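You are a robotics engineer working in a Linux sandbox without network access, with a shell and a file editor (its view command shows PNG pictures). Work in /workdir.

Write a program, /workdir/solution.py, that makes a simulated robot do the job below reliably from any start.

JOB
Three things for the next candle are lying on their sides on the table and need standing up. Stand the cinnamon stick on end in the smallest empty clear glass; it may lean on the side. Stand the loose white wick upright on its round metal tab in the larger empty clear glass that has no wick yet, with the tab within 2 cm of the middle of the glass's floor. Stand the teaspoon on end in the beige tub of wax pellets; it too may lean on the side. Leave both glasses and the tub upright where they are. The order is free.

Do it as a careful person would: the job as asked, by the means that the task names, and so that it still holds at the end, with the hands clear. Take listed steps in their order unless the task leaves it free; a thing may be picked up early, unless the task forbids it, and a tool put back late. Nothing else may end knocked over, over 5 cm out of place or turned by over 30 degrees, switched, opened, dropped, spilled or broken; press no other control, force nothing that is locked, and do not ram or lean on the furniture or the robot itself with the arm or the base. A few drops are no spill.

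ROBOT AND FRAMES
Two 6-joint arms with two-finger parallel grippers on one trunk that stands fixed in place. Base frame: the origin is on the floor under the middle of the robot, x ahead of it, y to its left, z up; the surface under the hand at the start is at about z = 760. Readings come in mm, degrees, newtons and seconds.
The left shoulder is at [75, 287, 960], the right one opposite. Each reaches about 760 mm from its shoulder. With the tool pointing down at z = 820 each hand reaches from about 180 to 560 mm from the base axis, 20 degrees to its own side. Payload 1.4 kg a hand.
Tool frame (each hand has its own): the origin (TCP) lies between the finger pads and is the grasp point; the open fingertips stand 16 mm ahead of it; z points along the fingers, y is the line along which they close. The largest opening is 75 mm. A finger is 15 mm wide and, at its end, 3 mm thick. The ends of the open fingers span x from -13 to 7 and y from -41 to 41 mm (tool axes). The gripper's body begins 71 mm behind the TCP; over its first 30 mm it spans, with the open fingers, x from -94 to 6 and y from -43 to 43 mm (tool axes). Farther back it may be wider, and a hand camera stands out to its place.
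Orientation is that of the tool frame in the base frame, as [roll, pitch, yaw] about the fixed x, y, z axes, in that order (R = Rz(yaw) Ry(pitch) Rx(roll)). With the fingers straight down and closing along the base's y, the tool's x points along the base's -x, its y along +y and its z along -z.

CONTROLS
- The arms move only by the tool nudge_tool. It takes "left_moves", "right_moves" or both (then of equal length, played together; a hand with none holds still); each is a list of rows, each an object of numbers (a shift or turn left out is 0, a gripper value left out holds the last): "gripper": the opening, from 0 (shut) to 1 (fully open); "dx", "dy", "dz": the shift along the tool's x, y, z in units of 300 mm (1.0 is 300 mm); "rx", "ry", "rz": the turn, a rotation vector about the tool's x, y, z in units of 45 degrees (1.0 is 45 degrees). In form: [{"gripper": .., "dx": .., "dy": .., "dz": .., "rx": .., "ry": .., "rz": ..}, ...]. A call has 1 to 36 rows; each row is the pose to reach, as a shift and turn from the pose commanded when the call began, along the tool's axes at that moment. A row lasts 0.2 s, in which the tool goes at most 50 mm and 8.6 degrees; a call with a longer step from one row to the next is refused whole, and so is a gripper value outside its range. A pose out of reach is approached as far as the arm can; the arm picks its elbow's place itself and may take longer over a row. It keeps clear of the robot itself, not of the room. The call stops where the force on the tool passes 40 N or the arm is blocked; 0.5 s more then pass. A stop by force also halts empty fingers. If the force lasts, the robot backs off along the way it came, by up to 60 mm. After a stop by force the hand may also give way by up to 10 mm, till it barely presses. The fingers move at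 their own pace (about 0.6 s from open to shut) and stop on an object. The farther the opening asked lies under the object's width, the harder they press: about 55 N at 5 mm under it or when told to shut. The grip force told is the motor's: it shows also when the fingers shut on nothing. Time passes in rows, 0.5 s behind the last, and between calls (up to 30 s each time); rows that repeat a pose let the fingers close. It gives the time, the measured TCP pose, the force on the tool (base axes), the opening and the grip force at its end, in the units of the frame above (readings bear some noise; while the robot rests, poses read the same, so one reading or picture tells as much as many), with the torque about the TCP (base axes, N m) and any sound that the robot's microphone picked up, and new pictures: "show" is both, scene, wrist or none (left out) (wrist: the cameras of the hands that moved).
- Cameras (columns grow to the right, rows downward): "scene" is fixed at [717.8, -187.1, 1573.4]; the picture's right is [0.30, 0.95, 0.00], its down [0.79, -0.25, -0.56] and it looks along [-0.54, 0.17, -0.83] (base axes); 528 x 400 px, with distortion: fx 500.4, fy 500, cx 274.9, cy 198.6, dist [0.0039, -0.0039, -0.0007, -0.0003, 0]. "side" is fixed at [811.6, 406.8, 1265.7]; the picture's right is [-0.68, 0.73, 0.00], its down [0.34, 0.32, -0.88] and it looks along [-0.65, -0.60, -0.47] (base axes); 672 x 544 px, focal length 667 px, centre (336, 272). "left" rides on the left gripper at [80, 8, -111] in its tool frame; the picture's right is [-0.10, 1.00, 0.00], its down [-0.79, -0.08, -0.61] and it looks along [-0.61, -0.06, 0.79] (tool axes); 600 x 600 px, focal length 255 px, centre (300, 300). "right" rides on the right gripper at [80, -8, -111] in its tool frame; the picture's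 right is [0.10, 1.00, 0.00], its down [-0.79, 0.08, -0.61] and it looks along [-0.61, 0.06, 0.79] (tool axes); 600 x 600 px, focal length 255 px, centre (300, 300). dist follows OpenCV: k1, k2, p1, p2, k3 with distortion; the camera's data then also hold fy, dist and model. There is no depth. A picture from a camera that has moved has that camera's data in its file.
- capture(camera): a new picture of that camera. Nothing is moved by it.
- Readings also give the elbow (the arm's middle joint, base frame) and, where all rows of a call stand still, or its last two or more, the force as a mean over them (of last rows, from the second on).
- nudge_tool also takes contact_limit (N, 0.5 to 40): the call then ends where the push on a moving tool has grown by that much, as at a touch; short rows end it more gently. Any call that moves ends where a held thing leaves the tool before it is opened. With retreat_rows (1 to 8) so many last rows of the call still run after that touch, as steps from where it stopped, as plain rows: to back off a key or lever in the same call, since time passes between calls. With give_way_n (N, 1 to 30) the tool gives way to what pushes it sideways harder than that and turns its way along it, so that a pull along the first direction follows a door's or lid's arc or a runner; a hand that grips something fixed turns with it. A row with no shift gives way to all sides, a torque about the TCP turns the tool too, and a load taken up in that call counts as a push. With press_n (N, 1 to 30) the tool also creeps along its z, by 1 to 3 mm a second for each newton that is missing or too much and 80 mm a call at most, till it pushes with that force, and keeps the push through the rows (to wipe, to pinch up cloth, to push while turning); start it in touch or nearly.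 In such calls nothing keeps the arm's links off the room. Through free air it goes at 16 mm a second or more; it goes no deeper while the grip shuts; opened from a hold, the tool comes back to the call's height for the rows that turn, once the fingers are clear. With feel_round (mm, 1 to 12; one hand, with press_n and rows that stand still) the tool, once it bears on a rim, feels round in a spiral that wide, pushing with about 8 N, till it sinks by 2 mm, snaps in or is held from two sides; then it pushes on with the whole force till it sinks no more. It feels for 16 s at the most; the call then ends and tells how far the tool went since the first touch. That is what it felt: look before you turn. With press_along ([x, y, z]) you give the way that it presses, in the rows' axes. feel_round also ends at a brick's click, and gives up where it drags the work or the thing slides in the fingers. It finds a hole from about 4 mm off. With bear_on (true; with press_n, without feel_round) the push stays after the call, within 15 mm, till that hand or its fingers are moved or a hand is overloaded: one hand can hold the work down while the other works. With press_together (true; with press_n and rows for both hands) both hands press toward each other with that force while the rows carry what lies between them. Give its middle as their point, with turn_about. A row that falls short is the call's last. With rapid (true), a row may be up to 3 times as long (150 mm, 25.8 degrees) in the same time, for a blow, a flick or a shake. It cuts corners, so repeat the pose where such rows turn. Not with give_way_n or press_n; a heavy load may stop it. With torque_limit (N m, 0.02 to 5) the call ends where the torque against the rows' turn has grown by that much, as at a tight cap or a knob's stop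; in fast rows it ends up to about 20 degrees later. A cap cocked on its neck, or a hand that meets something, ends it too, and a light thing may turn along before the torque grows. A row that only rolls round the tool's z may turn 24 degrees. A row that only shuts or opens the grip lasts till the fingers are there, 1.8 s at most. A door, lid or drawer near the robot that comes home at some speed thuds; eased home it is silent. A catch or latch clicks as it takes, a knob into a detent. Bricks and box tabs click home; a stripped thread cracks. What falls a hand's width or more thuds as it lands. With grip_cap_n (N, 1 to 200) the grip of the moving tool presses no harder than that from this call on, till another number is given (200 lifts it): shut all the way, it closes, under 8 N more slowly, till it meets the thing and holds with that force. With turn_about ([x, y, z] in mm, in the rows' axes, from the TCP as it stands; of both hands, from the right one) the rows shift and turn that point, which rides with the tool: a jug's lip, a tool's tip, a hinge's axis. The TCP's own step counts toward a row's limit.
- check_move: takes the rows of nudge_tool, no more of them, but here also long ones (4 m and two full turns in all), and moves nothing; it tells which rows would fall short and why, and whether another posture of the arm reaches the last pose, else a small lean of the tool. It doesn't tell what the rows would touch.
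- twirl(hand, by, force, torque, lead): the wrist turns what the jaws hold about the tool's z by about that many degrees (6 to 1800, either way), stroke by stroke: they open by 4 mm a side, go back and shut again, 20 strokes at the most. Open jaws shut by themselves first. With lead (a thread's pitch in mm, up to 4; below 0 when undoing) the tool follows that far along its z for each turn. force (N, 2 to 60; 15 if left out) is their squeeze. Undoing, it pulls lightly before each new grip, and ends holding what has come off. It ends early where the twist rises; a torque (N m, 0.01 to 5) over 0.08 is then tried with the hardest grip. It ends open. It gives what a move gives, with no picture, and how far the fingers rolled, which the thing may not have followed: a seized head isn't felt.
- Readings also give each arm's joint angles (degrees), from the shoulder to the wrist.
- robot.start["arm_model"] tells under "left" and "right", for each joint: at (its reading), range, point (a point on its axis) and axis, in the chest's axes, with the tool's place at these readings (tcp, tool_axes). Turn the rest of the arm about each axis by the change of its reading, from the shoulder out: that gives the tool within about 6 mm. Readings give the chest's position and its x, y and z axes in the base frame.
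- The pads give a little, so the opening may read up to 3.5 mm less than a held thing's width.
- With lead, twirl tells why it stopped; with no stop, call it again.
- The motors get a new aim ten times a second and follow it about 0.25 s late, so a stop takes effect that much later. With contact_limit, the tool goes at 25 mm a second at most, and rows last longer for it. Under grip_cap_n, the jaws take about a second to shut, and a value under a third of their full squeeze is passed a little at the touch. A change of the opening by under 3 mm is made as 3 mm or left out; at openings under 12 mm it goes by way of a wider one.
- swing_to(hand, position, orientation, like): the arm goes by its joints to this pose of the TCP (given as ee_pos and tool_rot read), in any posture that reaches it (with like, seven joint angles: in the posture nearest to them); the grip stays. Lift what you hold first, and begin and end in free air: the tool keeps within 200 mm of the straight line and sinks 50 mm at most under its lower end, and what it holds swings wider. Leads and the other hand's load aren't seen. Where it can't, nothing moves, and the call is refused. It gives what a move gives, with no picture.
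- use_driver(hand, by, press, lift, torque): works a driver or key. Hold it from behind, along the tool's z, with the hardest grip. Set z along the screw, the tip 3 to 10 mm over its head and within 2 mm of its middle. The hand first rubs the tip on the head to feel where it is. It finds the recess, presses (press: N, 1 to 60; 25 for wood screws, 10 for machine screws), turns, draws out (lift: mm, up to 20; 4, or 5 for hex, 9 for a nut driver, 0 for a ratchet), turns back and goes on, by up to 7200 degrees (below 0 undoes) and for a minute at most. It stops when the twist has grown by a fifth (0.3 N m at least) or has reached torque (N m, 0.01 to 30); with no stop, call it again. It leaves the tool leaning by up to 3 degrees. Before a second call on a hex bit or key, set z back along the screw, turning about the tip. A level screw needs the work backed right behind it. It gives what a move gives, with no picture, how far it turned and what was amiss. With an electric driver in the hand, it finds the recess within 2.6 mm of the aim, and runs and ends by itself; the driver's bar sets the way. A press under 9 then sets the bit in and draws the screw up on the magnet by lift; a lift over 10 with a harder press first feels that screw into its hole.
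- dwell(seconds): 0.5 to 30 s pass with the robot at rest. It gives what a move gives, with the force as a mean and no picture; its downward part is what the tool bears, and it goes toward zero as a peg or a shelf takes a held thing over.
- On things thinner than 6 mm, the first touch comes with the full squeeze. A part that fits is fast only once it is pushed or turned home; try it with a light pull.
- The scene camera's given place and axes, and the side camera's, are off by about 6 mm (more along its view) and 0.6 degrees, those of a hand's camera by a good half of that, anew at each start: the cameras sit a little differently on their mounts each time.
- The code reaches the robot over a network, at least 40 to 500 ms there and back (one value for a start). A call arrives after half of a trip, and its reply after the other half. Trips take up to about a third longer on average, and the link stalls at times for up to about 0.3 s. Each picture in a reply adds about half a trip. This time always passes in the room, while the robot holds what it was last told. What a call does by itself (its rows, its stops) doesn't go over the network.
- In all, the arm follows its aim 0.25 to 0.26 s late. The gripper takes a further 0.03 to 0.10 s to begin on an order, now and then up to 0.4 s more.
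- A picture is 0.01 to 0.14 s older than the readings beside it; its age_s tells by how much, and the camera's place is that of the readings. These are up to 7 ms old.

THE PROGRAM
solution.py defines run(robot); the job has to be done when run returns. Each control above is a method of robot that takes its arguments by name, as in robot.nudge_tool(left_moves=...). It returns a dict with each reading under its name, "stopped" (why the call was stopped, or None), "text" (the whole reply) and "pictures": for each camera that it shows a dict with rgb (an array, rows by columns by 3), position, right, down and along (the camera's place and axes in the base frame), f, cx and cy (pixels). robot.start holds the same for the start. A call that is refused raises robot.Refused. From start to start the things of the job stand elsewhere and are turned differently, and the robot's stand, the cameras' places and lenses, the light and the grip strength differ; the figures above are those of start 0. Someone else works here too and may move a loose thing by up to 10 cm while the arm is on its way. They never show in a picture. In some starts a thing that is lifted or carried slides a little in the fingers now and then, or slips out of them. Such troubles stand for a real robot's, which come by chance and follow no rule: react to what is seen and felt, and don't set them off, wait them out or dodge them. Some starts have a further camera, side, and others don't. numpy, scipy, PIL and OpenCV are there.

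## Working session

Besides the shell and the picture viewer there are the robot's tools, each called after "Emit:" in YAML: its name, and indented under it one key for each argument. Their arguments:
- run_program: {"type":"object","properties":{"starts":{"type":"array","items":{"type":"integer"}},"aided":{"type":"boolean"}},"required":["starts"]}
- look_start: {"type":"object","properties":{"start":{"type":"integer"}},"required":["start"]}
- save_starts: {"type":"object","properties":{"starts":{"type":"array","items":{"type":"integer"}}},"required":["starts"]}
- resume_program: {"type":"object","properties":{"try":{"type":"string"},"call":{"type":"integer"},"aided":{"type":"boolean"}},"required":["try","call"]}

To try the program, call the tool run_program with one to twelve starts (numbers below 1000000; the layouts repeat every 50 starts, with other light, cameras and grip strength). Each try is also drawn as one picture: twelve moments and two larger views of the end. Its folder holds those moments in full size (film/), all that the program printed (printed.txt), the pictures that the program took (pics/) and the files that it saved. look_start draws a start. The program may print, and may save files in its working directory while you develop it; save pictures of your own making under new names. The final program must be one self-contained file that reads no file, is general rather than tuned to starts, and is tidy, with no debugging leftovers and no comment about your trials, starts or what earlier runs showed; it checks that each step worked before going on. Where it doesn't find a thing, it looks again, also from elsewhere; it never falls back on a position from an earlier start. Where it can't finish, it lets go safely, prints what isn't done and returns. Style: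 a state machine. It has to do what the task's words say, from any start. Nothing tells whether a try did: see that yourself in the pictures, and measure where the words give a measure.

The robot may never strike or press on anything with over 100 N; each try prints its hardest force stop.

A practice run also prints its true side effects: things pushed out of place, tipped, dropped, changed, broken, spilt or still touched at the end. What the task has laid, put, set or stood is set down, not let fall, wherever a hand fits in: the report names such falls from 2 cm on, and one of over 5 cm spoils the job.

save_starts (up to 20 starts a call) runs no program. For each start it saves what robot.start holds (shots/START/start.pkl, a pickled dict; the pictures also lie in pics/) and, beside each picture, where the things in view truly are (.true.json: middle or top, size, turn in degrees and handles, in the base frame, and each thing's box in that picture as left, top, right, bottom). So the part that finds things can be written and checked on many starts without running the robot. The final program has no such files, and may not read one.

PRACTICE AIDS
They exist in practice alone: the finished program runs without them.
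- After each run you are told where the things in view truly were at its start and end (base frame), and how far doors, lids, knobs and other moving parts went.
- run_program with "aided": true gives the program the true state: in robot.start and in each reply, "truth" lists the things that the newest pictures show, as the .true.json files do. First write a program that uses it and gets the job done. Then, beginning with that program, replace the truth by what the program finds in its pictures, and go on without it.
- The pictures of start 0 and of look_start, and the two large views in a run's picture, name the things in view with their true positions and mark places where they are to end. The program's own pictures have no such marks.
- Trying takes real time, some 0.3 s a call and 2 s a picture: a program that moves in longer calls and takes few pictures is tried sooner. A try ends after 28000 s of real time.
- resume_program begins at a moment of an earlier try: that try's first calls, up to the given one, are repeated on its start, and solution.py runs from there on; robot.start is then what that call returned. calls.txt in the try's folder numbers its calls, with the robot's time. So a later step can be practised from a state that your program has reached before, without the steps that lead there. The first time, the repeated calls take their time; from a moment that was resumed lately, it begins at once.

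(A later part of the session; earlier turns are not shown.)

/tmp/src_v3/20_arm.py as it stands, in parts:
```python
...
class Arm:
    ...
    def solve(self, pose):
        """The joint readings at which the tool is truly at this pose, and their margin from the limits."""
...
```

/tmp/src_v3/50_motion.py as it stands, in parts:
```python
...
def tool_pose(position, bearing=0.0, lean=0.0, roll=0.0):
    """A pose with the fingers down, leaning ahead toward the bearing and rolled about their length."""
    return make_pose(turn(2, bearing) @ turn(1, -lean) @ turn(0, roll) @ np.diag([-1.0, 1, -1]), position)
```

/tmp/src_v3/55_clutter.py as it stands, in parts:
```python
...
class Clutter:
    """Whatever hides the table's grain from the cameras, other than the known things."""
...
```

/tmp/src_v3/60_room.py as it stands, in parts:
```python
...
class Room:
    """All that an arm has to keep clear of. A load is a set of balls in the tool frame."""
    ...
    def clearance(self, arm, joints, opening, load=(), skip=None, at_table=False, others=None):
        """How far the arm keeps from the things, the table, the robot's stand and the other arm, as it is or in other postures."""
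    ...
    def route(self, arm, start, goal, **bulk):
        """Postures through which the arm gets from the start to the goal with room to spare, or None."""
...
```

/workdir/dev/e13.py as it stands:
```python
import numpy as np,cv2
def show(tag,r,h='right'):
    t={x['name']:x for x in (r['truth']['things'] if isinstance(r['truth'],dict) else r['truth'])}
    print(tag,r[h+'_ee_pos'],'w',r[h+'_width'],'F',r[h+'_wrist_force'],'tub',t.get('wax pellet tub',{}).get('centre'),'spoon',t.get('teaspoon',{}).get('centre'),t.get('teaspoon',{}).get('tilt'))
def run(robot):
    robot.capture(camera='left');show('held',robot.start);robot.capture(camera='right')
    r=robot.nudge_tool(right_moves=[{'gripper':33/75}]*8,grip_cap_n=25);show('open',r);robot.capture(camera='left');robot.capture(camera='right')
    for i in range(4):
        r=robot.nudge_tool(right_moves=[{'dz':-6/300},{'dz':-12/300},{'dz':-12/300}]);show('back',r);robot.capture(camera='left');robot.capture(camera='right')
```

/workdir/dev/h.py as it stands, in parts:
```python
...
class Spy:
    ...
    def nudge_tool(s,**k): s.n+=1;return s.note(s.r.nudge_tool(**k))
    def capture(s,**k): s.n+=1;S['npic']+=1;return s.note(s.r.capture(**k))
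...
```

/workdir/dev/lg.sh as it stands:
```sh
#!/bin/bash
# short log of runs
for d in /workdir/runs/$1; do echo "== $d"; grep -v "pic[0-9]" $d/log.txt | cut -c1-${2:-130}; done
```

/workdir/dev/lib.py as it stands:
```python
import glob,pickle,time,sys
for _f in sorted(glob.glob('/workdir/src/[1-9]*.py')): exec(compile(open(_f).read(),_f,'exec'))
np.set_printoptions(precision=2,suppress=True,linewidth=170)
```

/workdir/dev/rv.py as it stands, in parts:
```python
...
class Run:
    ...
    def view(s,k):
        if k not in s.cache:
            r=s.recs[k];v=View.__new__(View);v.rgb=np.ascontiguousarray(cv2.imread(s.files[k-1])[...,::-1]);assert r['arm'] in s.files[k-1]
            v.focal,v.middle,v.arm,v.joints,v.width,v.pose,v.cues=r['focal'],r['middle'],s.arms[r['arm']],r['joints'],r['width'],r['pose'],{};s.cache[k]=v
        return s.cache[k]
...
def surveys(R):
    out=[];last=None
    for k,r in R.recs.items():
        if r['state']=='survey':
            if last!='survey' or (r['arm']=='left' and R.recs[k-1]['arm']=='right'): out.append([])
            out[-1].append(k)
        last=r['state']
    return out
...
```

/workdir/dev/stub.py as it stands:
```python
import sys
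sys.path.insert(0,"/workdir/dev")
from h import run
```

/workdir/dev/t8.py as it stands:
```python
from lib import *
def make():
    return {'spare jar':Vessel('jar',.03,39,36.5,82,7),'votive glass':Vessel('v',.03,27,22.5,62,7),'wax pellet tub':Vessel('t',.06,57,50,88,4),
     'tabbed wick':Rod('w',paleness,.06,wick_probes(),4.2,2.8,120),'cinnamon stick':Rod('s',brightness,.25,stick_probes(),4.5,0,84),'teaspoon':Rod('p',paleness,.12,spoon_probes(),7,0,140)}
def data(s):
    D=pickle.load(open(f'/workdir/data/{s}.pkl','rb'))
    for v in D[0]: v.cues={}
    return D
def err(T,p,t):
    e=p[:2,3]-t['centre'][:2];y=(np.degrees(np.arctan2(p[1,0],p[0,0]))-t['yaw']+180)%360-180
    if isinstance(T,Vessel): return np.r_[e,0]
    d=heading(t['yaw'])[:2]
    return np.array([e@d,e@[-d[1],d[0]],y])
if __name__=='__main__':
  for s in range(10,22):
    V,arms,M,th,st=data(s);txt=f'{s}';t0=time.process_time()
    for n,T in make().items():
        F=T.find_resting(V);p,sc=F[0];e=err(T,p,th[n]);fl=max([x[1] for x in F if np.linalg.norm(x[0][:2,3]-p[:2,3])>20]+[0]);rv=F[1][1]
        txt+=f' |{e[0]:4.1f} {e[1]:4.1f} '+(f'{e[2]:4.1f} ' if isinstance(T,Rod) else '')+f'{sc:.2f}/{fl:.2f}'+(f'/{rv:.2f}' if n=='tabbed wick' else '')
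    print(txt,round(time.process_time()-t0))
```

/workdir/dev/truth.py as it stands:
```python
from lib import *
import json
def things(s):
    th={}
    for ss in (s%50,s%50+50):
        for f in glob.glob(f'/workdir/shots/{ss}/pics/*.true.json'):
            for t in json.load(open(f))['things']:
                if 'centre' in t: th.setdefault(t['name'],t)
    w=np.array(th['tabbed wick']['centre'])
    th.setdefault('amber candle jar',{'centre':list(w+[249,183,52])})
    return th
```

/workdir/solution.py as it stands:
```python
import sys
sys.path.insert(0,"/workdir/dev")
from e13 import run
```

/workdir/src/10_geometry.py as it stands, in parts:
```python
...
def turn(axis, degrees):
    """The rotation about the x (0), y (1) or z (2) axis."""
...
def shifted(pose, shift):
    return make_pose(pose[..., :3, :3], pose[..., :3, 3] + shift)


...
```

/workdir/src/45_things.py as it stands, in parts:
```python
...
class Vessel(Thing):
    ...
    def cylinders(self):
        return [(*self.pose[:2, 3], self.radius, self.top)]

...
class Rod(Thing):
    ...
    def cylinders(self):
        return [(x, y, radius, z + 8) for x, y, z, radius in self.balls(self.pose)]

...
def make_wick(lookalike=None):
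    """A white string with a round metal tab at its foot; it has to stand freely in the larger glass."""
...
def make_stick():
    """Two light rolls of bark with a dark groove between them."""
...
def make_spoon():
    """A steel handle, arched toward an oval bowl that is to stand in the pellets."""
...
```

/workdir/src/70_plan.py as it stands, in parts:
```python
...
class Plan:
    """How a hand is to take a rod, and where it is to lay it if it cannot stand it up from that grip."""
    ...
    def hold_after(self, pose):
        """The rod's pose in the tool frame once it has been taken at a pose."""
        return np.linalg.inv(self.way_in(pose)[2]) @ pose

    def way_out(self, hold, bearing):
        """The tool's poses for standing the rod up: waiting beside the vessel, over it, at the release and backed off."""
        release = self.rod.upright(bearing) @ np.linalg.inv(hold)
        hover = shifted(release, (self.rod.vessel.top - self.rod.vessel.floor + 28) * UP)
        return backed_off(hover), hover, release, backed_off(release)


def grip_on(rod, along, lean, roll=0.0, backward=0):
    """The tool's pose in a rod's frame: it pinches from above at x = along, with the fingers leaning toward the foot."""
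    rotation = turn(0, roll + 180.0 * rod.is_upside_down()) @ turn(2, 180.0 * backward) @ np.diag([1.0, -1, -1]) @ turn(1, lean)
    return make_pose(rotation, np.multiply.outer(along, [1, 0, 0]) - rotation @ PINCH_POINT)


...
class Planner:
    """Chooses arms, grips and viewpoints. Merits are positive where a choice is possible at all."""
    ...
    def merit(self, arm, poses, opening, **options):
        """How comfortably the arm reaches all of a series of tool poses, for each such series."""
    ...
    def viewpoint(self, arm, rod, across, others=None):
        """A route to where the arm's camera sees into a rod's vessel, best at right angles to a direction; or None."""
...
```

Emit:
resume_program:
  try: "022_start44"
  call: 272
  aided: true

```text
start 44: the program ran to its end; ended at 480 s after 17 calls; force stops 0; side effects: wax tub is still touched; picture: runs/024_start44/film.png
truly, at the start (base frame, mm): cinnamon stick middle [380.0, 40.0, 765.0], turned -90.0 degrees; votive glass top [535.0, -27.0, 767.0], turned 120.0 degrees; tabbed wick middle [410.0, -40.0, 765.0], turned -90.0 degrees; middle of the spare jar's floor top [467.0, -228.0, 767.0], turned -138.0 degrees; teaspoon middle [308.0, 36.0, 767.0], turned 122.0 degrees; spare jar middle [467.0, -228.0, 801.0], turned -138.0 degrees; votive glass middle [535.0, -27.0, 791.0], turned 120.0 degrees; wax pellet tub middle [530.0, 160.0, 804.0], turned -90.0 degrees; rosewood chopstick middle [652.0, 166.0, 843.0], turned 77.0 degrees; rose petal middle [579.0, 254.0, 763.0], turned 8.0 degrees; right table drawer middle [492.0, 100.0, 648.0], slid to 0.0 (shut 0.0, open 320.0)
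truly, at the end (base frame, mm): cinnamon stick middle [539.0, -31.0, 809.0], turned 130.0 degrees; votive glass top [535.0, -27.0, 767.0], turned 121.0 degrees; tabbed wick middle [474.0, -228.0, 827.0], turned 164.0 degrees; middle of the spare jar's floor top [467.0, -228.0, 767.0], turned -138.0 degrees; teaspoon middle [525.0, 132.0, 841.0], turned -123.0 degrees; wax tub top [518.0, 137.0, 764.0], turned -92.0 degrees; wax pellet tub middle [518.0, 137.0, 804.0], turned -92.0 degrees; votive glass middle [535.0, -27.0, 791.0], turned 121.0 degrees; rosewood chopstick middle [652.0, 166.0, 843.0], turned 77.0 degrees; amber candle jar middle [659.0, 143.0, 817.0], turned -90.0 degrees; rose petal middle [579.0, 254.0, 763.0], turned 8.0 degrees; right table drawer middle [492.0, 100.0, 648.0], slid to 0.0 (shut 0.0, open 320.0); rose petal middle [612.0, 249.0, 763.0], turned 11.0 degrees; rose petal middle [594.0, 267.0, 763.0], turned 6.0 degrees; rose petal middle [621.0, 254.0, 763.0], turned -80.0 degrees; rose petal middle [637.0, 248.0, 763.0], turned -57.0 degrees
truly, parts that move: right table drawer slides from 0 (shut) to 320 (open) mm: 0 at the start, 0 to 0 on the way, 0 at the end
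held [531.0, 145.4, 859.3] w 7.4 F [-2.5, -1.4, 5.0] tub [530.0, 160.0, 804.0] spoon [534.0, 153.0, 834.0] 87
open [523.5, 140.3, 841.5] w 33.4 F [-2.4, -1.1, 4.1] tub [531.0, 159.0, 804.0] spoon [538.0, 155.0, 841.0] 84
back [520.4, 135.5, 841.5] w 33.4 F [2.5, 2.3, 1.7] tub [529.0, 156.0, 804.0] spoon [536.0, 152.0, 841.0] 84
back [513.6, 125.0, 842.4] w 33.4 F [4.9, 3.8, 0.0] tub [523.0, 148.0, 804.0] spoon [530.0, 143.0, 841.0] 84
back [506.8, 114.5, 843.1] w 33.4 F [6.8, 6.2, -2.6] tub [518.0, 138.0, 804.0] spoon [525.0, 134.0, 841.0] 84
back [500.9, 105.2, 846.4] w 33.4 F [3.8, 3.2, -0.5] tub [518.0, 137.0, 804.0] spoon [525.0, 132.0, 841.0] 84
```

```bash
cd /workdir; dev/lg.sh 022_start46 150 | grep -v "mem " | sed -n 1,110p
```

```text
== /workdir/runs/022_start46
0s c0 r0m survey 
   small gl 0.45 [453.7 -52.0 760.0] err[1.0 -1.4]
   larger g 0.47 [496.5 -237.5 760.0] err[1.1 -2.1]
   tub 0.48 [433.0 158.0 760.0] err[0.2 -1.3]
   teaspoon 0.86 [326.1 278.9 767.0] err[-0.2 1.0 0.0] tilt 90.0 yaw 97 | true 0 96.0 [760.0, 774.0]
   wick 0.77 [313.7 -43.2 765.0] err[0.0 -2.0 0.0] tilt 93.3 yaw -89 | true 93 -90.0 [755.0, 774.0]
   cinnamon 0.79 [273.4 47.3 765.0] err[0.1 -1.4 0.0] tilt 90.0 yaw -172 | true 0 7.0 [760.0, 769.0]
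79s c38 r3m choose 
79s c38 r3m approach cinnamon stick left lean 6 bearing 0.0 lay [280.0 70.0]
   cinnamon 0.88 [274.6 47.9 765.0] err[1.3 -0.7 0.0] tilt 90.0 yaw -173 | true 0 7.0 [760.0, 769.0]
   cinnamon 0.90 [274.9 48.2 765.0] err[1.6 -0.4 0.0] tilt 90.0 yaw -174 | true 0 7.0 [760.0, 769.0]
116s c44 r4m grasp 
   touch -0.5 [6.4 6.3 6.1 5.6 3.8 2.0 1.6 -0.2 -0.3 -0.4 -0.5 -0.3] miss [2.0 -1.4]
   in hand [11.4 0.2 14.3] hold [9.6 0.0 13.5] w 17.9 t 143.0 z 796.0 tilt 2
144s c64 r4m lay 
   touch -1.2 [10.9 7.9 6.1 3.5 1.5 -1.2] miss [0.6 -0.7]
   cinnamon 0.80 [277.9 70.4 765.0] err[0.7 1.7 0.0] tilt 90.0 yaw -104 | true 0 75.0 [760.0, 769.0]
162s c75 r5m choose 
162s c75 r5m approach cinnamon stick left lean 20 bearing 310.0
   cinnamon 0.80 [277.9 69.5 765.0] err[0.7 0.8 0.0] tilt 90.0 yaw -103 | true 0 75.0 [760.0, 769.0]
   cinnamon 0.85 [278.0 69.6 765.0] err[0.8 1.0 0.0] tilt 90.0 yaw -104 | true 0 75.0 [760.0, 769.0]
170s c81 r5m grasp 
   touch -0.6 [7.5 7.5 7.8 5.2 3.4 -0.6 -0.5 -0.5 -0.6 -0.6] miss [-0.7 -0.1]
   in hand [28.0 -0.2 26.0] hold [27.2 0.0 23.5] w 17.9 t 195.0 z 864.0 tilt 2
196s c99 r6m carry 
206s c102 r6m align 
   small gl 0.58 [453.7 -51.5 760.0] err[1.0 -0.9]
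   hand 0.88 step [-0.6 1.5 2.5] err[-1.0 -3.4 2.6] tilt 2.7 yaw 127 | true 90 -163.0 [846.0, 930.0]
212s c107 r6m lower 
   small gl 0.55 [453.9 -52.1 760.0] err[1.2 -1.5]
   hand 0.81 step [0.3 -0.7 1.7] err[0.4 -1.5 1.7] tilt 1.9 yaw 136 | true 93 134.0 [780.0, 865.0]
   touch 0.3 [5.0 3.7 1.5 1.1 0.8 0.4 0.3 0.6] miss [1.6 -1.1]
230s c121 r7m release 
238s c124 r7m inspect 
   inside 0.87 n1 err[0.2 2.5 -2.5] tilt 17.3 yaw -175 | true 78 -48.0 [767.0, 851.0]
   cinnamon 0.87 [464.0 -59.1 806.5] err[0.2 2.5 -2.5] tilt 17.3 yaw -175 | true 78 -48.0 [767.0, 851.0]
238s c125 r7m choose 
238s c125 r7m approach wick left lean 0 bearing 0.0 lay [280.0 -55.0]
   wick 0.72 [313.1 -44.4 765.0] err[-0.5 -3.2 0.0] tilt 93.3 yaw -89 | true 93 -90.0 [755.0, 774.0]
   wick 0.71 [313.5 -52.7 765.0] err[-0.1 -11.5 0.0] tilt 93.3 yaw -88 | true 93 -90.0 [755.0, 774.0]
264s c134 r8m choose 
264s c134 r8m approach wick left lean 0 bearing 0.0 lay [280.0 -55.0]
   wick 0.74 [313.4 -43.6 765.0] err[-0.3 -2.4 0.0] tilt 93.3 yaw -89 | true 93 -90.0 [755.0, 774.0]
277s c139 r8m choose 
277s c139 r8m approach wick left lean 0 bearing 0.0 lay [280.0 -55.0]
   wick 0.73 [314.0 -44.1 765.0] err[0.3 -2.9 0.0] tilt 93.3 yaw -90 | true 93 -90.0 [755.0, 774.0]
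   wick 0.69 [313.6 -45.6 765.0] err[-0.1 -4.4 0.0] tilt 93.3 yaw -89 | true 93 -90.0 [755.0, 774.0]
291s c144 r9m grasp 
   touch -0.6 [7.6 6.8 5.5 2.0 0.6 -0.4 -0.4 -0.5 -0.6 -0.4] miss [0.7 -1.1]
   in hand [-15.9 1.0 13.5] hold [-21.0 -0.0 13.4] w 1.6 t 313.1 z 791.0 tilt 91
314s c160 r9m lay 
   touch -0.1 [11.5 9.7 4.8 1.5 0.5 -0.1] miss [0.3 -1.6]
   wick 0.81 [282.0 -55.3 765.0] err[-0.7 -4.0 0.0] tilt 93.3 yaw -121 | true 93 -79.0 [754.0, 775.0]
332s c172 r10m choose 
332s c172 r10m approach wick left lean 20 bearing 310.0
   wick 0.90 [283.0 -52.5 765.0] err[0.3 -1.2 0.0] tilt 93.3 yaw -120 | true 93 -79.0 [754.0, 775.0]
   wick 0.91 [282.9 -52.9 765.0] err[0.2 -1.6 0.0] tilt 93.3 yaw -120 | true 93 -79.0 [754.0, 775.0]
345s c178 r10m grasp 
   touch -0.0 [7.2 5.8 4.0 0.2 0.1 0.0 -0.0 0.1] miss [-0.3 -0.1]
   in hand [38.6 -0.1 32.2] hold [41.2 0.0 31.5] w 1.0 t 364.6 z 859.0 tilt 92
366s c191 r11m carry 
   MISHAP the larger glass cannot be watched
372s c192 r11m recover 
372s c192 r11m put_back 
372s c192 r11m lay 
   touch 0.3 [9.7 9.4 6.9 5.6 2.4 1.1 0.7 0.6 0.3 0.4] miss [2.4 -2.1]
   wick 0.91 [407.1 -5.7 765.0] err[0.6 -0.9 0.0] tilt 93.3 yaw 29 | true 93 -49.0 [753.0, 776.0]
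400s c208 r12m survey 
   small gl 0.41 [453.7 -52.1 760.0] err[1.0 -1.5]
   larger g 0.47 [496.4 -237.4 760.0] err[0.9 -2.0]
   tub 0.48 [433.1 157.9 760.0] err[0.3 -1.4]
   teaspoon 0.86 [326.3 279.2 767.0] err[-0.0 1.4 0.0] tilt 90.0 yaw 97 | true 0 96.0 [760.0, 774.0]
   inside 0.18 n16 err[84.7 -265.7 62.8] tilt 8.1 yaw 144 | true 93 -49.0 [753.0, 776.0]
   inside 0.38 n16 err[29.5 154.1 79.6] tilt 16.0 yaw 56 | true 93 -49.0 [753.0, 776.0]
   wick 0.38 REJ [436.0 149.4 844.6] err[29.5 154.1 79.6] tilt 16.0 yaw 56 | true 93 -49.0 [753.0, 776.0]
   wick 0.85 [407.2 -5.9 765.0] err[0.8 -1.1 0.0] tilt 93.3 yaw 30 | true 93 -49.0 [753.0, 776.0]
480s c245 r14m choose 
480s c245 r14m approach teaspoon left lean 0 bearing 0.0 lay [330.0 295.0]
   teaspoon 0.89 [326.1 279.6 767.0] err[-0.3 1.7 0.0] tilt 90.0 yaw 97 | true 0 96.0 [760.0, 774.0]
   teaspoon 0.92 [326.8 280.1 767.0] err[0.5 2.3 0.0] tilt 90.0 yaw 98 | true 0 96.0 [760.0, 774.0]
513s c251 r15m level 
   touch 7.7 [22.5 19.9 17.3 12.9 11.4 9.3 7.9 7.8 7.7 7.7 7.7] miss [1.1 0.4]
534s c266 r15m grasp 
   touch -1.2 [8.1 5.1 2.8 -0.1 -1.2 -1.2 -1.2 -1.2 -1.2] miss [0.4 0.0]
   in hand [-21.7 0.9 9.2] hold [-24.0 -0.0 10.0] w 6.4 t 552.2 z 800.0 tilt 5
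553s c280 r16m lay 
   MISHAP the left arm stopped in row 3 (left hand): the force on the tool passed its limit at 40 N (the readings are from after the stop); the comman
565s c289 r16m recover 
568s c290 r16m put_back 
568s c290 r16m lay 
   touch -0.7 [9.7 5.8 3.6 2.0 -0.7] miss [0.0 -0.2]
   teaspoon 0.90 [329.1 294.3 767.0] err[0.9 1.5 0.0] tilt 90.0 yaw 77 | true 5 75.0 [759.0, 775.0]
582s c299 r16m survey 
   small gl 0.42 [453.9 -52.3 760.0] err[1.2 -1.7]
   larger g 0.47 [496.3 -237.4 760.0] err[0.9 -2.0]
   tub 0.48 [432.9 158.1 760.0] err[0.1 -1.3]
   inside 0.15 n16 err[149.2 -556.5 64.3] tilt 18.3 yaw -4 | true 5 75.0 [759.0, 775.0]
   inside 0.40 n16 err[57.8 -138.7 92.2] tilt 14.2 yaw 71 | true 5 75.0 [759.0, 775.0]
   teaspoon 0.40 REJ [386.0 154.2 859.2] err[57.8 -138.7 92.2] tilt 14.2 yaw 71 | true 5 75.0 [759.0, 775.0]
   teaspoon 0.87 [328.1 294.1 767.0] err[-0.1 1.2 0.0] tilt 90.0 yaw 75 | true 5 75.0 [759.0, 775.0]
   inside 0.15 n16 err[67.6 -253.1 55.5] tilt 26.2 yaw -9 | true 93 -49.0 [753.0, 776.0]
   inside 0.36 n16 err[25.4 151.1 66.1] tilt 13.8 yaw 61 | true 93 -49.0 [753.0, 776.0]
   wick 0.36 REJ [431.9 146.3 831.1] err[25.4 151.1 66.1] tilt 13.8 yaw 61 | true 93 -49.0 [753.0, 776.0]
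   wick 0.84 [407.1 -6.1 765.0] err[0.6 -1.3 0.0] tilt 93.3 yaw 30 | true 93 -49.0 [753.0, 776.0]
658s c336 r18m choose 
658s c336 r18m approach teaspoon left lean 20 bearing 310.0
   teaspoon 0.90 [328.5 292.3 767.0] err[0.2 -0.6 0.0] tilt 90.0 yaw 75 | true 5 75.0 [759.0, 775.0]
   teaspoon 0.93 [328.5 292.4 767.0] err[0.3 -0.5 0.0] tilt 90.0 yaw 75 | true 5 75.0 [759.0, 775.0]
686s c342 r19m level 
```

```bash
cd /workdir && sed -n 278,292p runs/022_start46/calls.txt; grep -n "text:" runs/022_start46/log.txt | head; cat > dev/e14.py <<'EOF'
def run(robot):
    print(robot.start['text'][:1500])
    for c in ('scene','left'): robot.capture(camera=c)
EOF
sed 's/from h import/from e14 import/' dev/stub.py > solution.py
```

```text
278 550.3 s nudge_tool
279 552.2 s nudge_tool
280 553.4 s nudge_tool
281 555.2 s nudge_tool
282 556.9 s nudge_tool
283 558.0 s nudge_tool
284 559.1 s nudge_tool
285 560.4 s nudge_tool
286 561.7 s nudge_tool
287 563.0 s nudge_tool
288 564.2 s nudge_tool
289 565.4 s nudge_tool
290 568.5 s nudge_tool
291 570.5 s nudge_tool
292 572.4 s nudge_tool
```

Emit:
resume_program:
  try: "022_start46"
  call: 288
  aided: true

```text
start 46: the program ran to its end; ended at 565 s after 2 calls; force stops 0; side effects: spoon is still touched; picture: runs/025_start46/film.png
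truly, at the start (base frame, mm): cinnamon stick middle [270.0, 50.0, 765.0], turned 7.0 degrees; votive glass top [449.0, -50.0, 767.0], turned -121.0 degrees; tabbed wick middle [310.0, -40.0, 765.0], turned -90.0 degrees; middle of the spare jar's floor top [491.0, -235.0, 767.0], turned -147.0 degrees; teaspoon middle [324.0, 279.0, 767.0], turned 96.0 degrees; wax pellet tub middle [430.0, 160.0, 804.0], turned -90.0 degrees; rosewood chopstick middle [552.0, 166.0, 843.0], turned 78.0 degrees; votive glass middle [449.0, -50.0, 791.0], turned -121.0 degrees; rose petal middle [479.0, 254.0, 763.0], turned 8.0 degrees; amber candle jar middle [559.0, 143.0, 817.0], turned -90.0 degrees; spare jar middle [491.0, -235.0, 801.0], turned -147.0 degrees; rose bud middle [601.0, 225.0, 765.0], turned -79.0 degrees; rose bud middle [610.0, 212.0, 765.0], turned -78.0 degrees; rose bud middle [606.0, 236.0, 766.0], turned 105.0 degrees; rose bud middle [626.0, 215.0, 767.0], turned -115.0 degrees; rose bud middle [621.0, 229.0, 767.0], turned 12.0 degrees
truly, at the end (base frame, mm): cinnamon stick middle [460.0, -61.0, 809.0], turned -48.0 degrees; votive glass top [449.0, -50.0, 767.0], turned -121.0 degrees; tabbed wick middle [403.0, -4.0, 765.0], turned -49.0 degrees; middle of the spare jar's floor top [491.0, -235.0, 767.0], turned -147.0 degrees; teaspoon middle [327.0, 294.0, 769.0], turned 75.0 degrees; wax pellet tub middle [430.0, 160.0, 804.0], turned -90.0 degrees; rose petal middle [479.0, 254.0, 763.0], turned 8.0 degrees; rose petal middle [494.0, 268.0, 763.0], turned 6.0 degrees; rose petal middle [507.0, 264.0, 762.0], turned -170.0 degrees; rose petal middle [512.0, 249.0, 763.0], turned 11.0 degrees; rose petal middle [515.0, 264.0, 762.0],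 turned -54.0 degrees; rose petal middle [514.0, 241.0, 763.0], turned -119.0 degrees; rose petal middle [521.0, 255.0, 763.0], turned -80.0 degrees; rose petal middle [537.0, 248.0, 763.0], turned -57.0 degrees; rose petal middle [574.0, 341.0, 763.0], turned -102.0 degrees; rosewood chopstick middle [552.0, 166.0, 843.0], turned 78.0 degrees
clock: 564.2
left_ee_pos: [322.7, 271.4, 777.1]
left_tool_rot: [176.1, -2.8, -102.8]
left_wrist_force: [-0.6, -0.3, 1.7]
left_mean force: [0.2, 0.31, 2.15]
left_moment: [-0.04, 0.07, -0.04]
left_width: 6.4
left_grasp_force: 42.4
left_joint angles: [-4.0, 23.1, 0.0, 128.9, 32.5, 88.4, 73.1]
left_elbow: [182.8, 309.0, 1203.0]
right_ee_pos: [368.1, -300.2, 1040.1]
right_tool_rot: [179.5, 19.9, 180.0]
right_wrist_force: [1.1, 0.0, 0.6]
right_mean force: [1.14, -0.09, 0.43]
right_moment: [0.03, 0.0, 0.03]
right_width: 0.0
right_grasp_force: 0.0
right_joint angles: [-0.3, 0.5, 0.0, 90.2, 69.4, 89.3, -0.4]
right_elbow: [82.0, -299.9, 1223.8]
left joints allow a turn about the tool's z of: [200.0, -40.0]
chest position: [-0.0, 0.0, 960.2]
chest axes: [[1.0, 0.0, 0.0], [0.0, 1.0, 0.0], [0.0, 0.0, 1.0]]
```

```bash
cd /workdir && cat > dev/e14.py <<'EOF'
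def run(robot):
    for i in range(6):
        r=robot.nudge_tool(left_moves=[{'dz':2.5/300}]*3)
        t={x['name']:x for x in (r['truth']['things'] if isinstance(r['truth'],dict) else r['truth'])}
        print(r['left_ee_pos'],r['left_tool_rot'],r['left_wrist_force'],r['left_width'],r['left_grasp_force'],r['stopped'],t.get('teaspoon',{}).get('centre'),t.get('teaspoon',{}).get('foot_top_z'))
EOF
```

```text
(no output)
```

Emit:
resume_program:
  try: "022_start46"
  call: 288
  aided: true

```text
start 46: the program ran to its end; ended at 572 s after 6 calls; force stops 1, the hardest at 40 N; side effects: spoon is still touched; picture: runs/026_start46/film.png
truly, at the start (base frame, mm): cinnamon stick middle [270.0, 50.0, 765.0], turned 7.0 degrees; votive glass top [449.0, -50.0, 767.0], turned -121.0 degrees; tabbed wick middle [310.0, -40.0, 765.0], turned -90.0 degrees; middle of the spare jar's floor top [491.0, -235.0, 767.0], turned -147.0 degrees; teaspoon middle [324.0, 279.0, 767.0], turned 96.0 degrees; wax pellet tub middle [430.0, 160.0, 804.0], turned -90.0 degrees; rosewood chopstick middle [552.0, 166.0, 843.0], turned 78.0 degrees; votive glass middle [449.0, -50.0, 791.0], turned -121.0 degrees; rose petal middle [479.0, 254.0, 763.0], turned 8.0 degrees; amber candle jar middle [559.0, 143.0, 817.0], turned -90.0 degrees; spare jar middle [491.0, -235.0, 801.0], turned -147.0 degrees; rose bud middle [601.0, 225.0, 765.0], turned -79.0 degrees; rose bud middle [610.0, 212.0, 765.0], turned -78.0 degrees; rose bud middle [606.0, 236.0, 766.0], turned 105.0 degrees; rose bud middle [626.0, 215.0, 767.0], turned -115.0 degrees; rose bud middle [621.0, 229.0, 767.0], turned 12.0 degrees
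truly, at the end (base frame, mm): cinnamon stick middle [460.0, -61.0, 809.0], turned -48.0 degrees; votive glass top [449.0, -50.0, 767.0], turned -121.0 degrees; tabbed wick middle [403.0, -4.0, 765.0], turned -49.0 degrees; middle of the spare jar's floor top [491.0, -235.0, 767.0], turned -147.0 degrees; teaspoon middle [327.0, 294.0, 767.0], turned 75.0 degrees; wax pellet tub middle [430.0, 160.0, 804.0], turned -90.0 degrees; rose petal middle [479.0, 254.0, 763.0], turned 8.0 degrees; rose petal middle [494.0, 268.0, 763.0], turned 6.0 degrees; rose petal middle [507.0, 264.0, 762.0], turned -170.0 degrees; rose petal middle [512.0, 249.0, 763.0], turned 11.0 degrees; rose petal middle [515.0, 264.0, 762.0], turned -54.0 degrees; rose petal middle [514.0, 241.0, 763.0], turned -119.0 degrees; rose petal middle [521.0, 255.0, 763.0], turned -80.0 degrees; rose petal middle [537.0, 248.0, 763.0], turned -57.0 degrees; rose petal middle [574.0, 341.0, 763.0], turned -102.0 degrees; rosewood chopstick middle [552.0, 166.0, 843.0], turned 78.0 degrees
[321.7, 271.2, 775.9] [176.0, -2.9, -102.7] [-0.4, -0.3, -0.1] 6.4 43.2 stopped in row 3 (left hand): the force on the tool passed its limit at 40 N (the readings are from after the stop); the commanded pose is now the measured one [326.0, 294.0, 767.0] [759.0, 776.0]
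[322.8, 271.4, 775.6] [176.4, -2.9, -102.7] [0.7, 0.3, 0.6] 6.4 42.5 None [327.0, 294.0, 767.0] [759.0, 776.0]
[323.1, 271.3, 775.6] [176.4, -2.9, -102.7] [0.1, 0.9, 3.5] 6.4 42.3 None [327.0, 294.0, 767.0] [759.0, 776.0]
[323.2, 271.4, 775.6] [176.5, -2.9, -102.7] [-0.5, 0.7, 6.5] 6.4 43.3 None [327.0, 294.0, 767.0] [759.0, 776.0]
[323.2, 271.4, 775.6] [176.5, -2.9, -102.8] [-1.3, 1.6, 9.3] 6.4 43.5 None [327.0, 294.0, 767.0] [759.0, 776.0]
[323.2, 271.1, 775.6] [176.5, -2.9, -102.7] [-1.6, 1.6, 10.7] 6.7 44.3 None [327.0, 294.0, 767.0] [759.0, 776.0]
```

```bash
cd /workdir; cat dev/t12.py; dev/lg.sh 022_start46 150 | grep -E "approach|MISHAP"
```

```text
from lib import *
from truth import things
from t8 import data
class R: pass
st=pickle.load(open('/workdir/shots/0/start.pkl','rb'));r=R();r.start=st
class FakeClutter:
    def __init__(s,w): s.w=w
    def gaps(s,p): return np.hypot(np.maximum(np.linalg.norm(p[...,:2]-s.w[:2]-[249,183],axis=-1)-85,0),np.maximum(p[...,2]-880,0))
    def is_bare(s,p): return (p[...,0]>s.w[0]-118)&(p[...,1]>s.w[1]-290)
for s in range(int(sys.argv[1]),int(sys.argv[2])):
    th=things(s)
    if 'spare jar' not in th: th['spare jar']={'centre':[660,-100,800]}
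    rig=Rig(r)
    for a in rig.arms: a.joints=PARKED.copy()
    rods=[make_spoon(),make_stick(),make_wick()];rods[0].pinch=float(sys.argv[3])-70
    for rod,n,v in zip(rods,('teaspoon','cinnamon stick','tabbed wick'),('wax pellet tub','votive glass','spare jar')):
        rod.pose=rod.resting(*th[n]['centre'][:2],th[n]['yaw']);rod.vessel.pose=rod.vessel.resting(*th[v]['centre'][:2],0)
    room=Room(rig,rods+[x.vessel for x in rods]);room.clutter=FakeClutter(np.array(th['tabbed wick']['centre']));P=Planner(room);txt=f'{s:2d}';t=time.process_time()
    if len(sys.argv)>4: rods[0].rest=rods[0].rests[1];rods[0].pose=rods[0].resting(*th['teaspoon']['centre'][:2],th['teaspoon']['yaw'])
    for rod in rods[1:]+rods[:1]:
        d=P.direct(rod)
        txt+=' | '
        if d is None:
            p=P.indirect(rod)
            if p is None: txt+='NONE';continue
            e=step_between(rod.pose,p.lay_at);txt+=f'{p.arm.name[0]}({e[0]:4.0f},{e[1]:4.0f},{e[5]:4.0f}) ';rod.pose=p.lay_at;d=P.direct(rod)
            if d is None: txt+='NONE2';continue
        txt+=f"{d.arm.name[0]} {np.degrees(np.arcsin(d.grip[0,2])):.0f}";rod.pose=rod.upright(0)
    print(txt,f'{time.process_time()-t:.0f}s')
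79s c38 r3m approach cinnamon stick left lean 6 bearing 0.0 lay [280.0 70.0]
162s c75 r5m approach cinnamon stick left lean 20 bearing 310.0
238s c125 r7m approach wick left lean 0 bearing 0.0 lay [280.0 -55.0]
264s c134 r8m approach wick left lean 0 bearing 0.0 lay [280.0 -55.0]
277s c139 r8m approach wick left lean 0 bearing 0.0 lay [280.0 -55.0]
332s c172 r10m approach wick left lean 20 bearing 310.0
   MISHAP the larger glass cannot be watched
480s c245 r14m approach teaspoon left lean 0 bearing 0.0 lay [330.0 295.0]
   MISHAP the left arm stopped in row 3 (left hand): the force on the tool passed its limit at 40 N (the readings are from after the stop); the comman
658s c336 r18m approach teaspoon left lean 20 bearing 310.0
793s c414 r25m approach wick left lean 20 bearing 310.0
   MISHAP the larger glass cannot be watched
939s c486 r40m approach wick left lean 15 bearing 320.0
   MISHAP the larger glass cannot be watched
1093s c558 r50m approach wick left lean 25 bearing 310.0
   MISHAP the larger glass cannot be watched
1249s c634 r60m approach wick left lean 20 bearing 320.0
   MISHAP the larger glass cannot be watched
```

```bash
cd /workdir/dev && cat > t24.py <<'EOF'
from rv import *
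R=Run('022_start46');ks=surveys(R)[0]
class Rb: pass
rb=Rb();rb.start=pickle.load(open(R.dir+'/dev.pkl','rb'))['start'];rig=Rig(rb);rig.arms=[R.arms['left'],R.arms['right']]
k=[k for k,r in R.recs.items() if r['state']=='lay' and r['rod']=='wick'][1];known=R.recs[k]['known'];first=R.recs[ks[-1]+1]['known']
rods=[make_stick(),make_wick(),make_spoon()];things=rods+[r.vessel for r in rods]
for t in things: t.pose=first[t.name]
room=Room(rig,things);room.clutter=Clutter([R.view(k) for k in ks],[c for t in things for c in t.cylinders()])
for t in things: t.pose=known[t.name]
P=Planner(room);rod=rods[1];L,Rt=rig.arms
for a in rig.arms: a.joints=PARKED.copy();a.width=0
plan=Plan(L,rod,grip_on(rod,rod.pinch,20));hold=plan.hold_after(rod.pose)
print(np.c_[BEARINGS,P.merit(L,plan.way_out(hold,BEARINGS),28,skip=rod)][-9:].T)
pickle.dump((room.clutter.field,),open('/tmp/cl46.pkl','wb'))
for b in (290,300,310,320,330):
    poses=plan.way_out(hold,b);post=list(L.solve(np.array(poses))[0]);L.joints=post[0];rod.pose=poses[0]@hold
    arm=Rt;others=post
    target = np.append(rod.vessel.pose[:2, 3], rod.vessel.top + 10)
    azimuth, elevation, distance, offset = (values.ravel() for values in np.meshgrid(np.arange(0.0, 360, 12), (30.0, 42, 56), (210.0, 260, 330, 420), (-35.0, -22, 22, 35)))
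    sight = (turn(2, azimuth) @ turn(1, elevation))[:, :, 0];eyes = target - distance[:, None] * sight
    poses2 = tool_pose(eyes, azimuth + offset, 72 - elevation)
    joints, margin = arm.solve(shifted(poses2, -poses2[:, :3, :3] @ arm.mount[:3, 3]))
    u=np.flatnonzero(margin>JOINT_MARGIN);c=room.clearance(arm,joints[u],0,others=others)
    print(b,'reach',len(u),'clear>40',(c>40).sum(),'>25',(c>25).sum(),'parked',room.clearance(arm,PARKED,0,others=others),'carrier vs parked',room.clearance(L,np.array(post),3,others=[PARKED],skip=rod),P.viewpoint(arm,rod,poses[0][:3,2],post) is not None)
    for i in u[np.argsort(-c)[:6]]: print('   ',azimuth[i],elevation[i],distance[i],offset[i],eyes[i].round(),room.clearance(arm,joints[i],0,others=others).round(),room.route(arm,PARKED,joints[i],opening=0) is not None)
EOF
python t24.py
```

```text
[[270.   280.   290.   300.   310.   320.   330.   340.   350.  ]
 [-18.24 -21.6  -21.6   -7.82  13.7   13.75   7.13  -4.76 -18.24]]
290 reach 380 clear>40 2 >25 25 parked 37.57517347517802 carrier vs parked [ 80.98  57.45 -21.   -21.  ] True
    336.0 30.0 330.0 -35.0 [ 235. -121. 1017.] 48.0 True
    348.0 42.0 330.0 -35.0 [ 257. -187. 1073.] 43.0 True
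    348.0 42.0 420.0 22.0 [ 191. -173. 1133.] 39.0 True
    348.0 30.0 260.0 -35.0 [ 276. -191.  982.] 37.0 True
    0.0 30.0 260.0 -35.0 [ 271. -238.  982.] 36.0 True
    0.0 42.0 330.0 -22.0 [ 251. -238. 1073.] 35.0 True
300 reach 380 clear>40 1 >25 15 parked 37.57517347517802 carrier vs parked [69.58 49.58 -3.68 -3.78] True
    336.0 30.0 330.0 -35.0 [ 235. -121. 1017.] 40.0 True
    0.0 30.0 260.0 -35.0 [ 271. -238.  982.] 36.0 True
    348.0 42.0 330.0 -35.0 [ 257. -187. 1073.] 34.0 True
    12.0 42.0 330.0 -22.0 [ 257. -289. 1073.] 34.0 True
    0.0 42.0 420.0 -22.0 [ 184. -238. 1133.] 32.0 True
    12.0 42.0 420.0 22.0 [ 191. -302. 1133.] 29.0 True
310 reach 380 clear>40 0 >25 11 parked 37.13196144370681 carrier vs parked [55.36 37.13 23.03 29.38] False
    0.0 42.0 420.0 -22.0 [ 184. -238. 1133.] 32.0 True
    12.0 42.0 420.0 22.0 [ 191. -302. 1133.] 29.0 True
    12.0 30.0 330.0 -22.0 [ 217. -297. 1017.] 28.0 True
    0.0 30.0 330.0 -35.0 [ 211. -238. 1017.] 28.0 True
    348.0 30.0 330.0 -35.0 [ 217. -178. 1017.] 26.0 True
    0.0 42.0 330.0 -35.0 [ 251. -238. 1073.] 26.0 True
320 reach 380 clear>40 0 >25 5 parked 24.976112467324405 carrier vs parked [39.23 24.98 35.96 39.22] False
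    0.0 42.0 420.0 -22.0 [ 184. -238. 1133.] 32.0 True
    12.0 42.0 420.0 22.0 [ 191. -302. 1133.] 29.0 True
    12.0 30.0 330.0 -22.0 [ 217. -297. 1017.] 28.0 True
    0.0 30.0 330.0 -35.0 [ 211. -238. 1017.] 28.0 True
    0.0 42.0 420.0 -35.0 [ 184. -238. 1133.] 26.0 True
    12.0 42.0 420.0 35.0 [ 191. -302. 1133.] 23.0 True
330 reach 380 clear>40 0 >25 3 parked 13.926269333031264 carrier vs parked [20.06 13.93 35.96 39.22] False
    0.0 42.0 420.0 -22.0 [ 184. -238. 1133.] 32.0 True
    0.0 30.0 330.0 -35.0 [ 211. -238. 1017.] 27.0 True
    0.0 42.0 420.0 -35.0 [ 184. -238. 1133.] 26.0 True
    12.0 42.0 420.0 -22.0 [ 191. -302. 1133.] 20.0 True
    12.0 30.0 330.0 -22.0 [ 217. -297. 1017.] 20.0 True
    12.0 30.0 420.0 22.0 [ 141. -313. 1062.] 14.0 True
```

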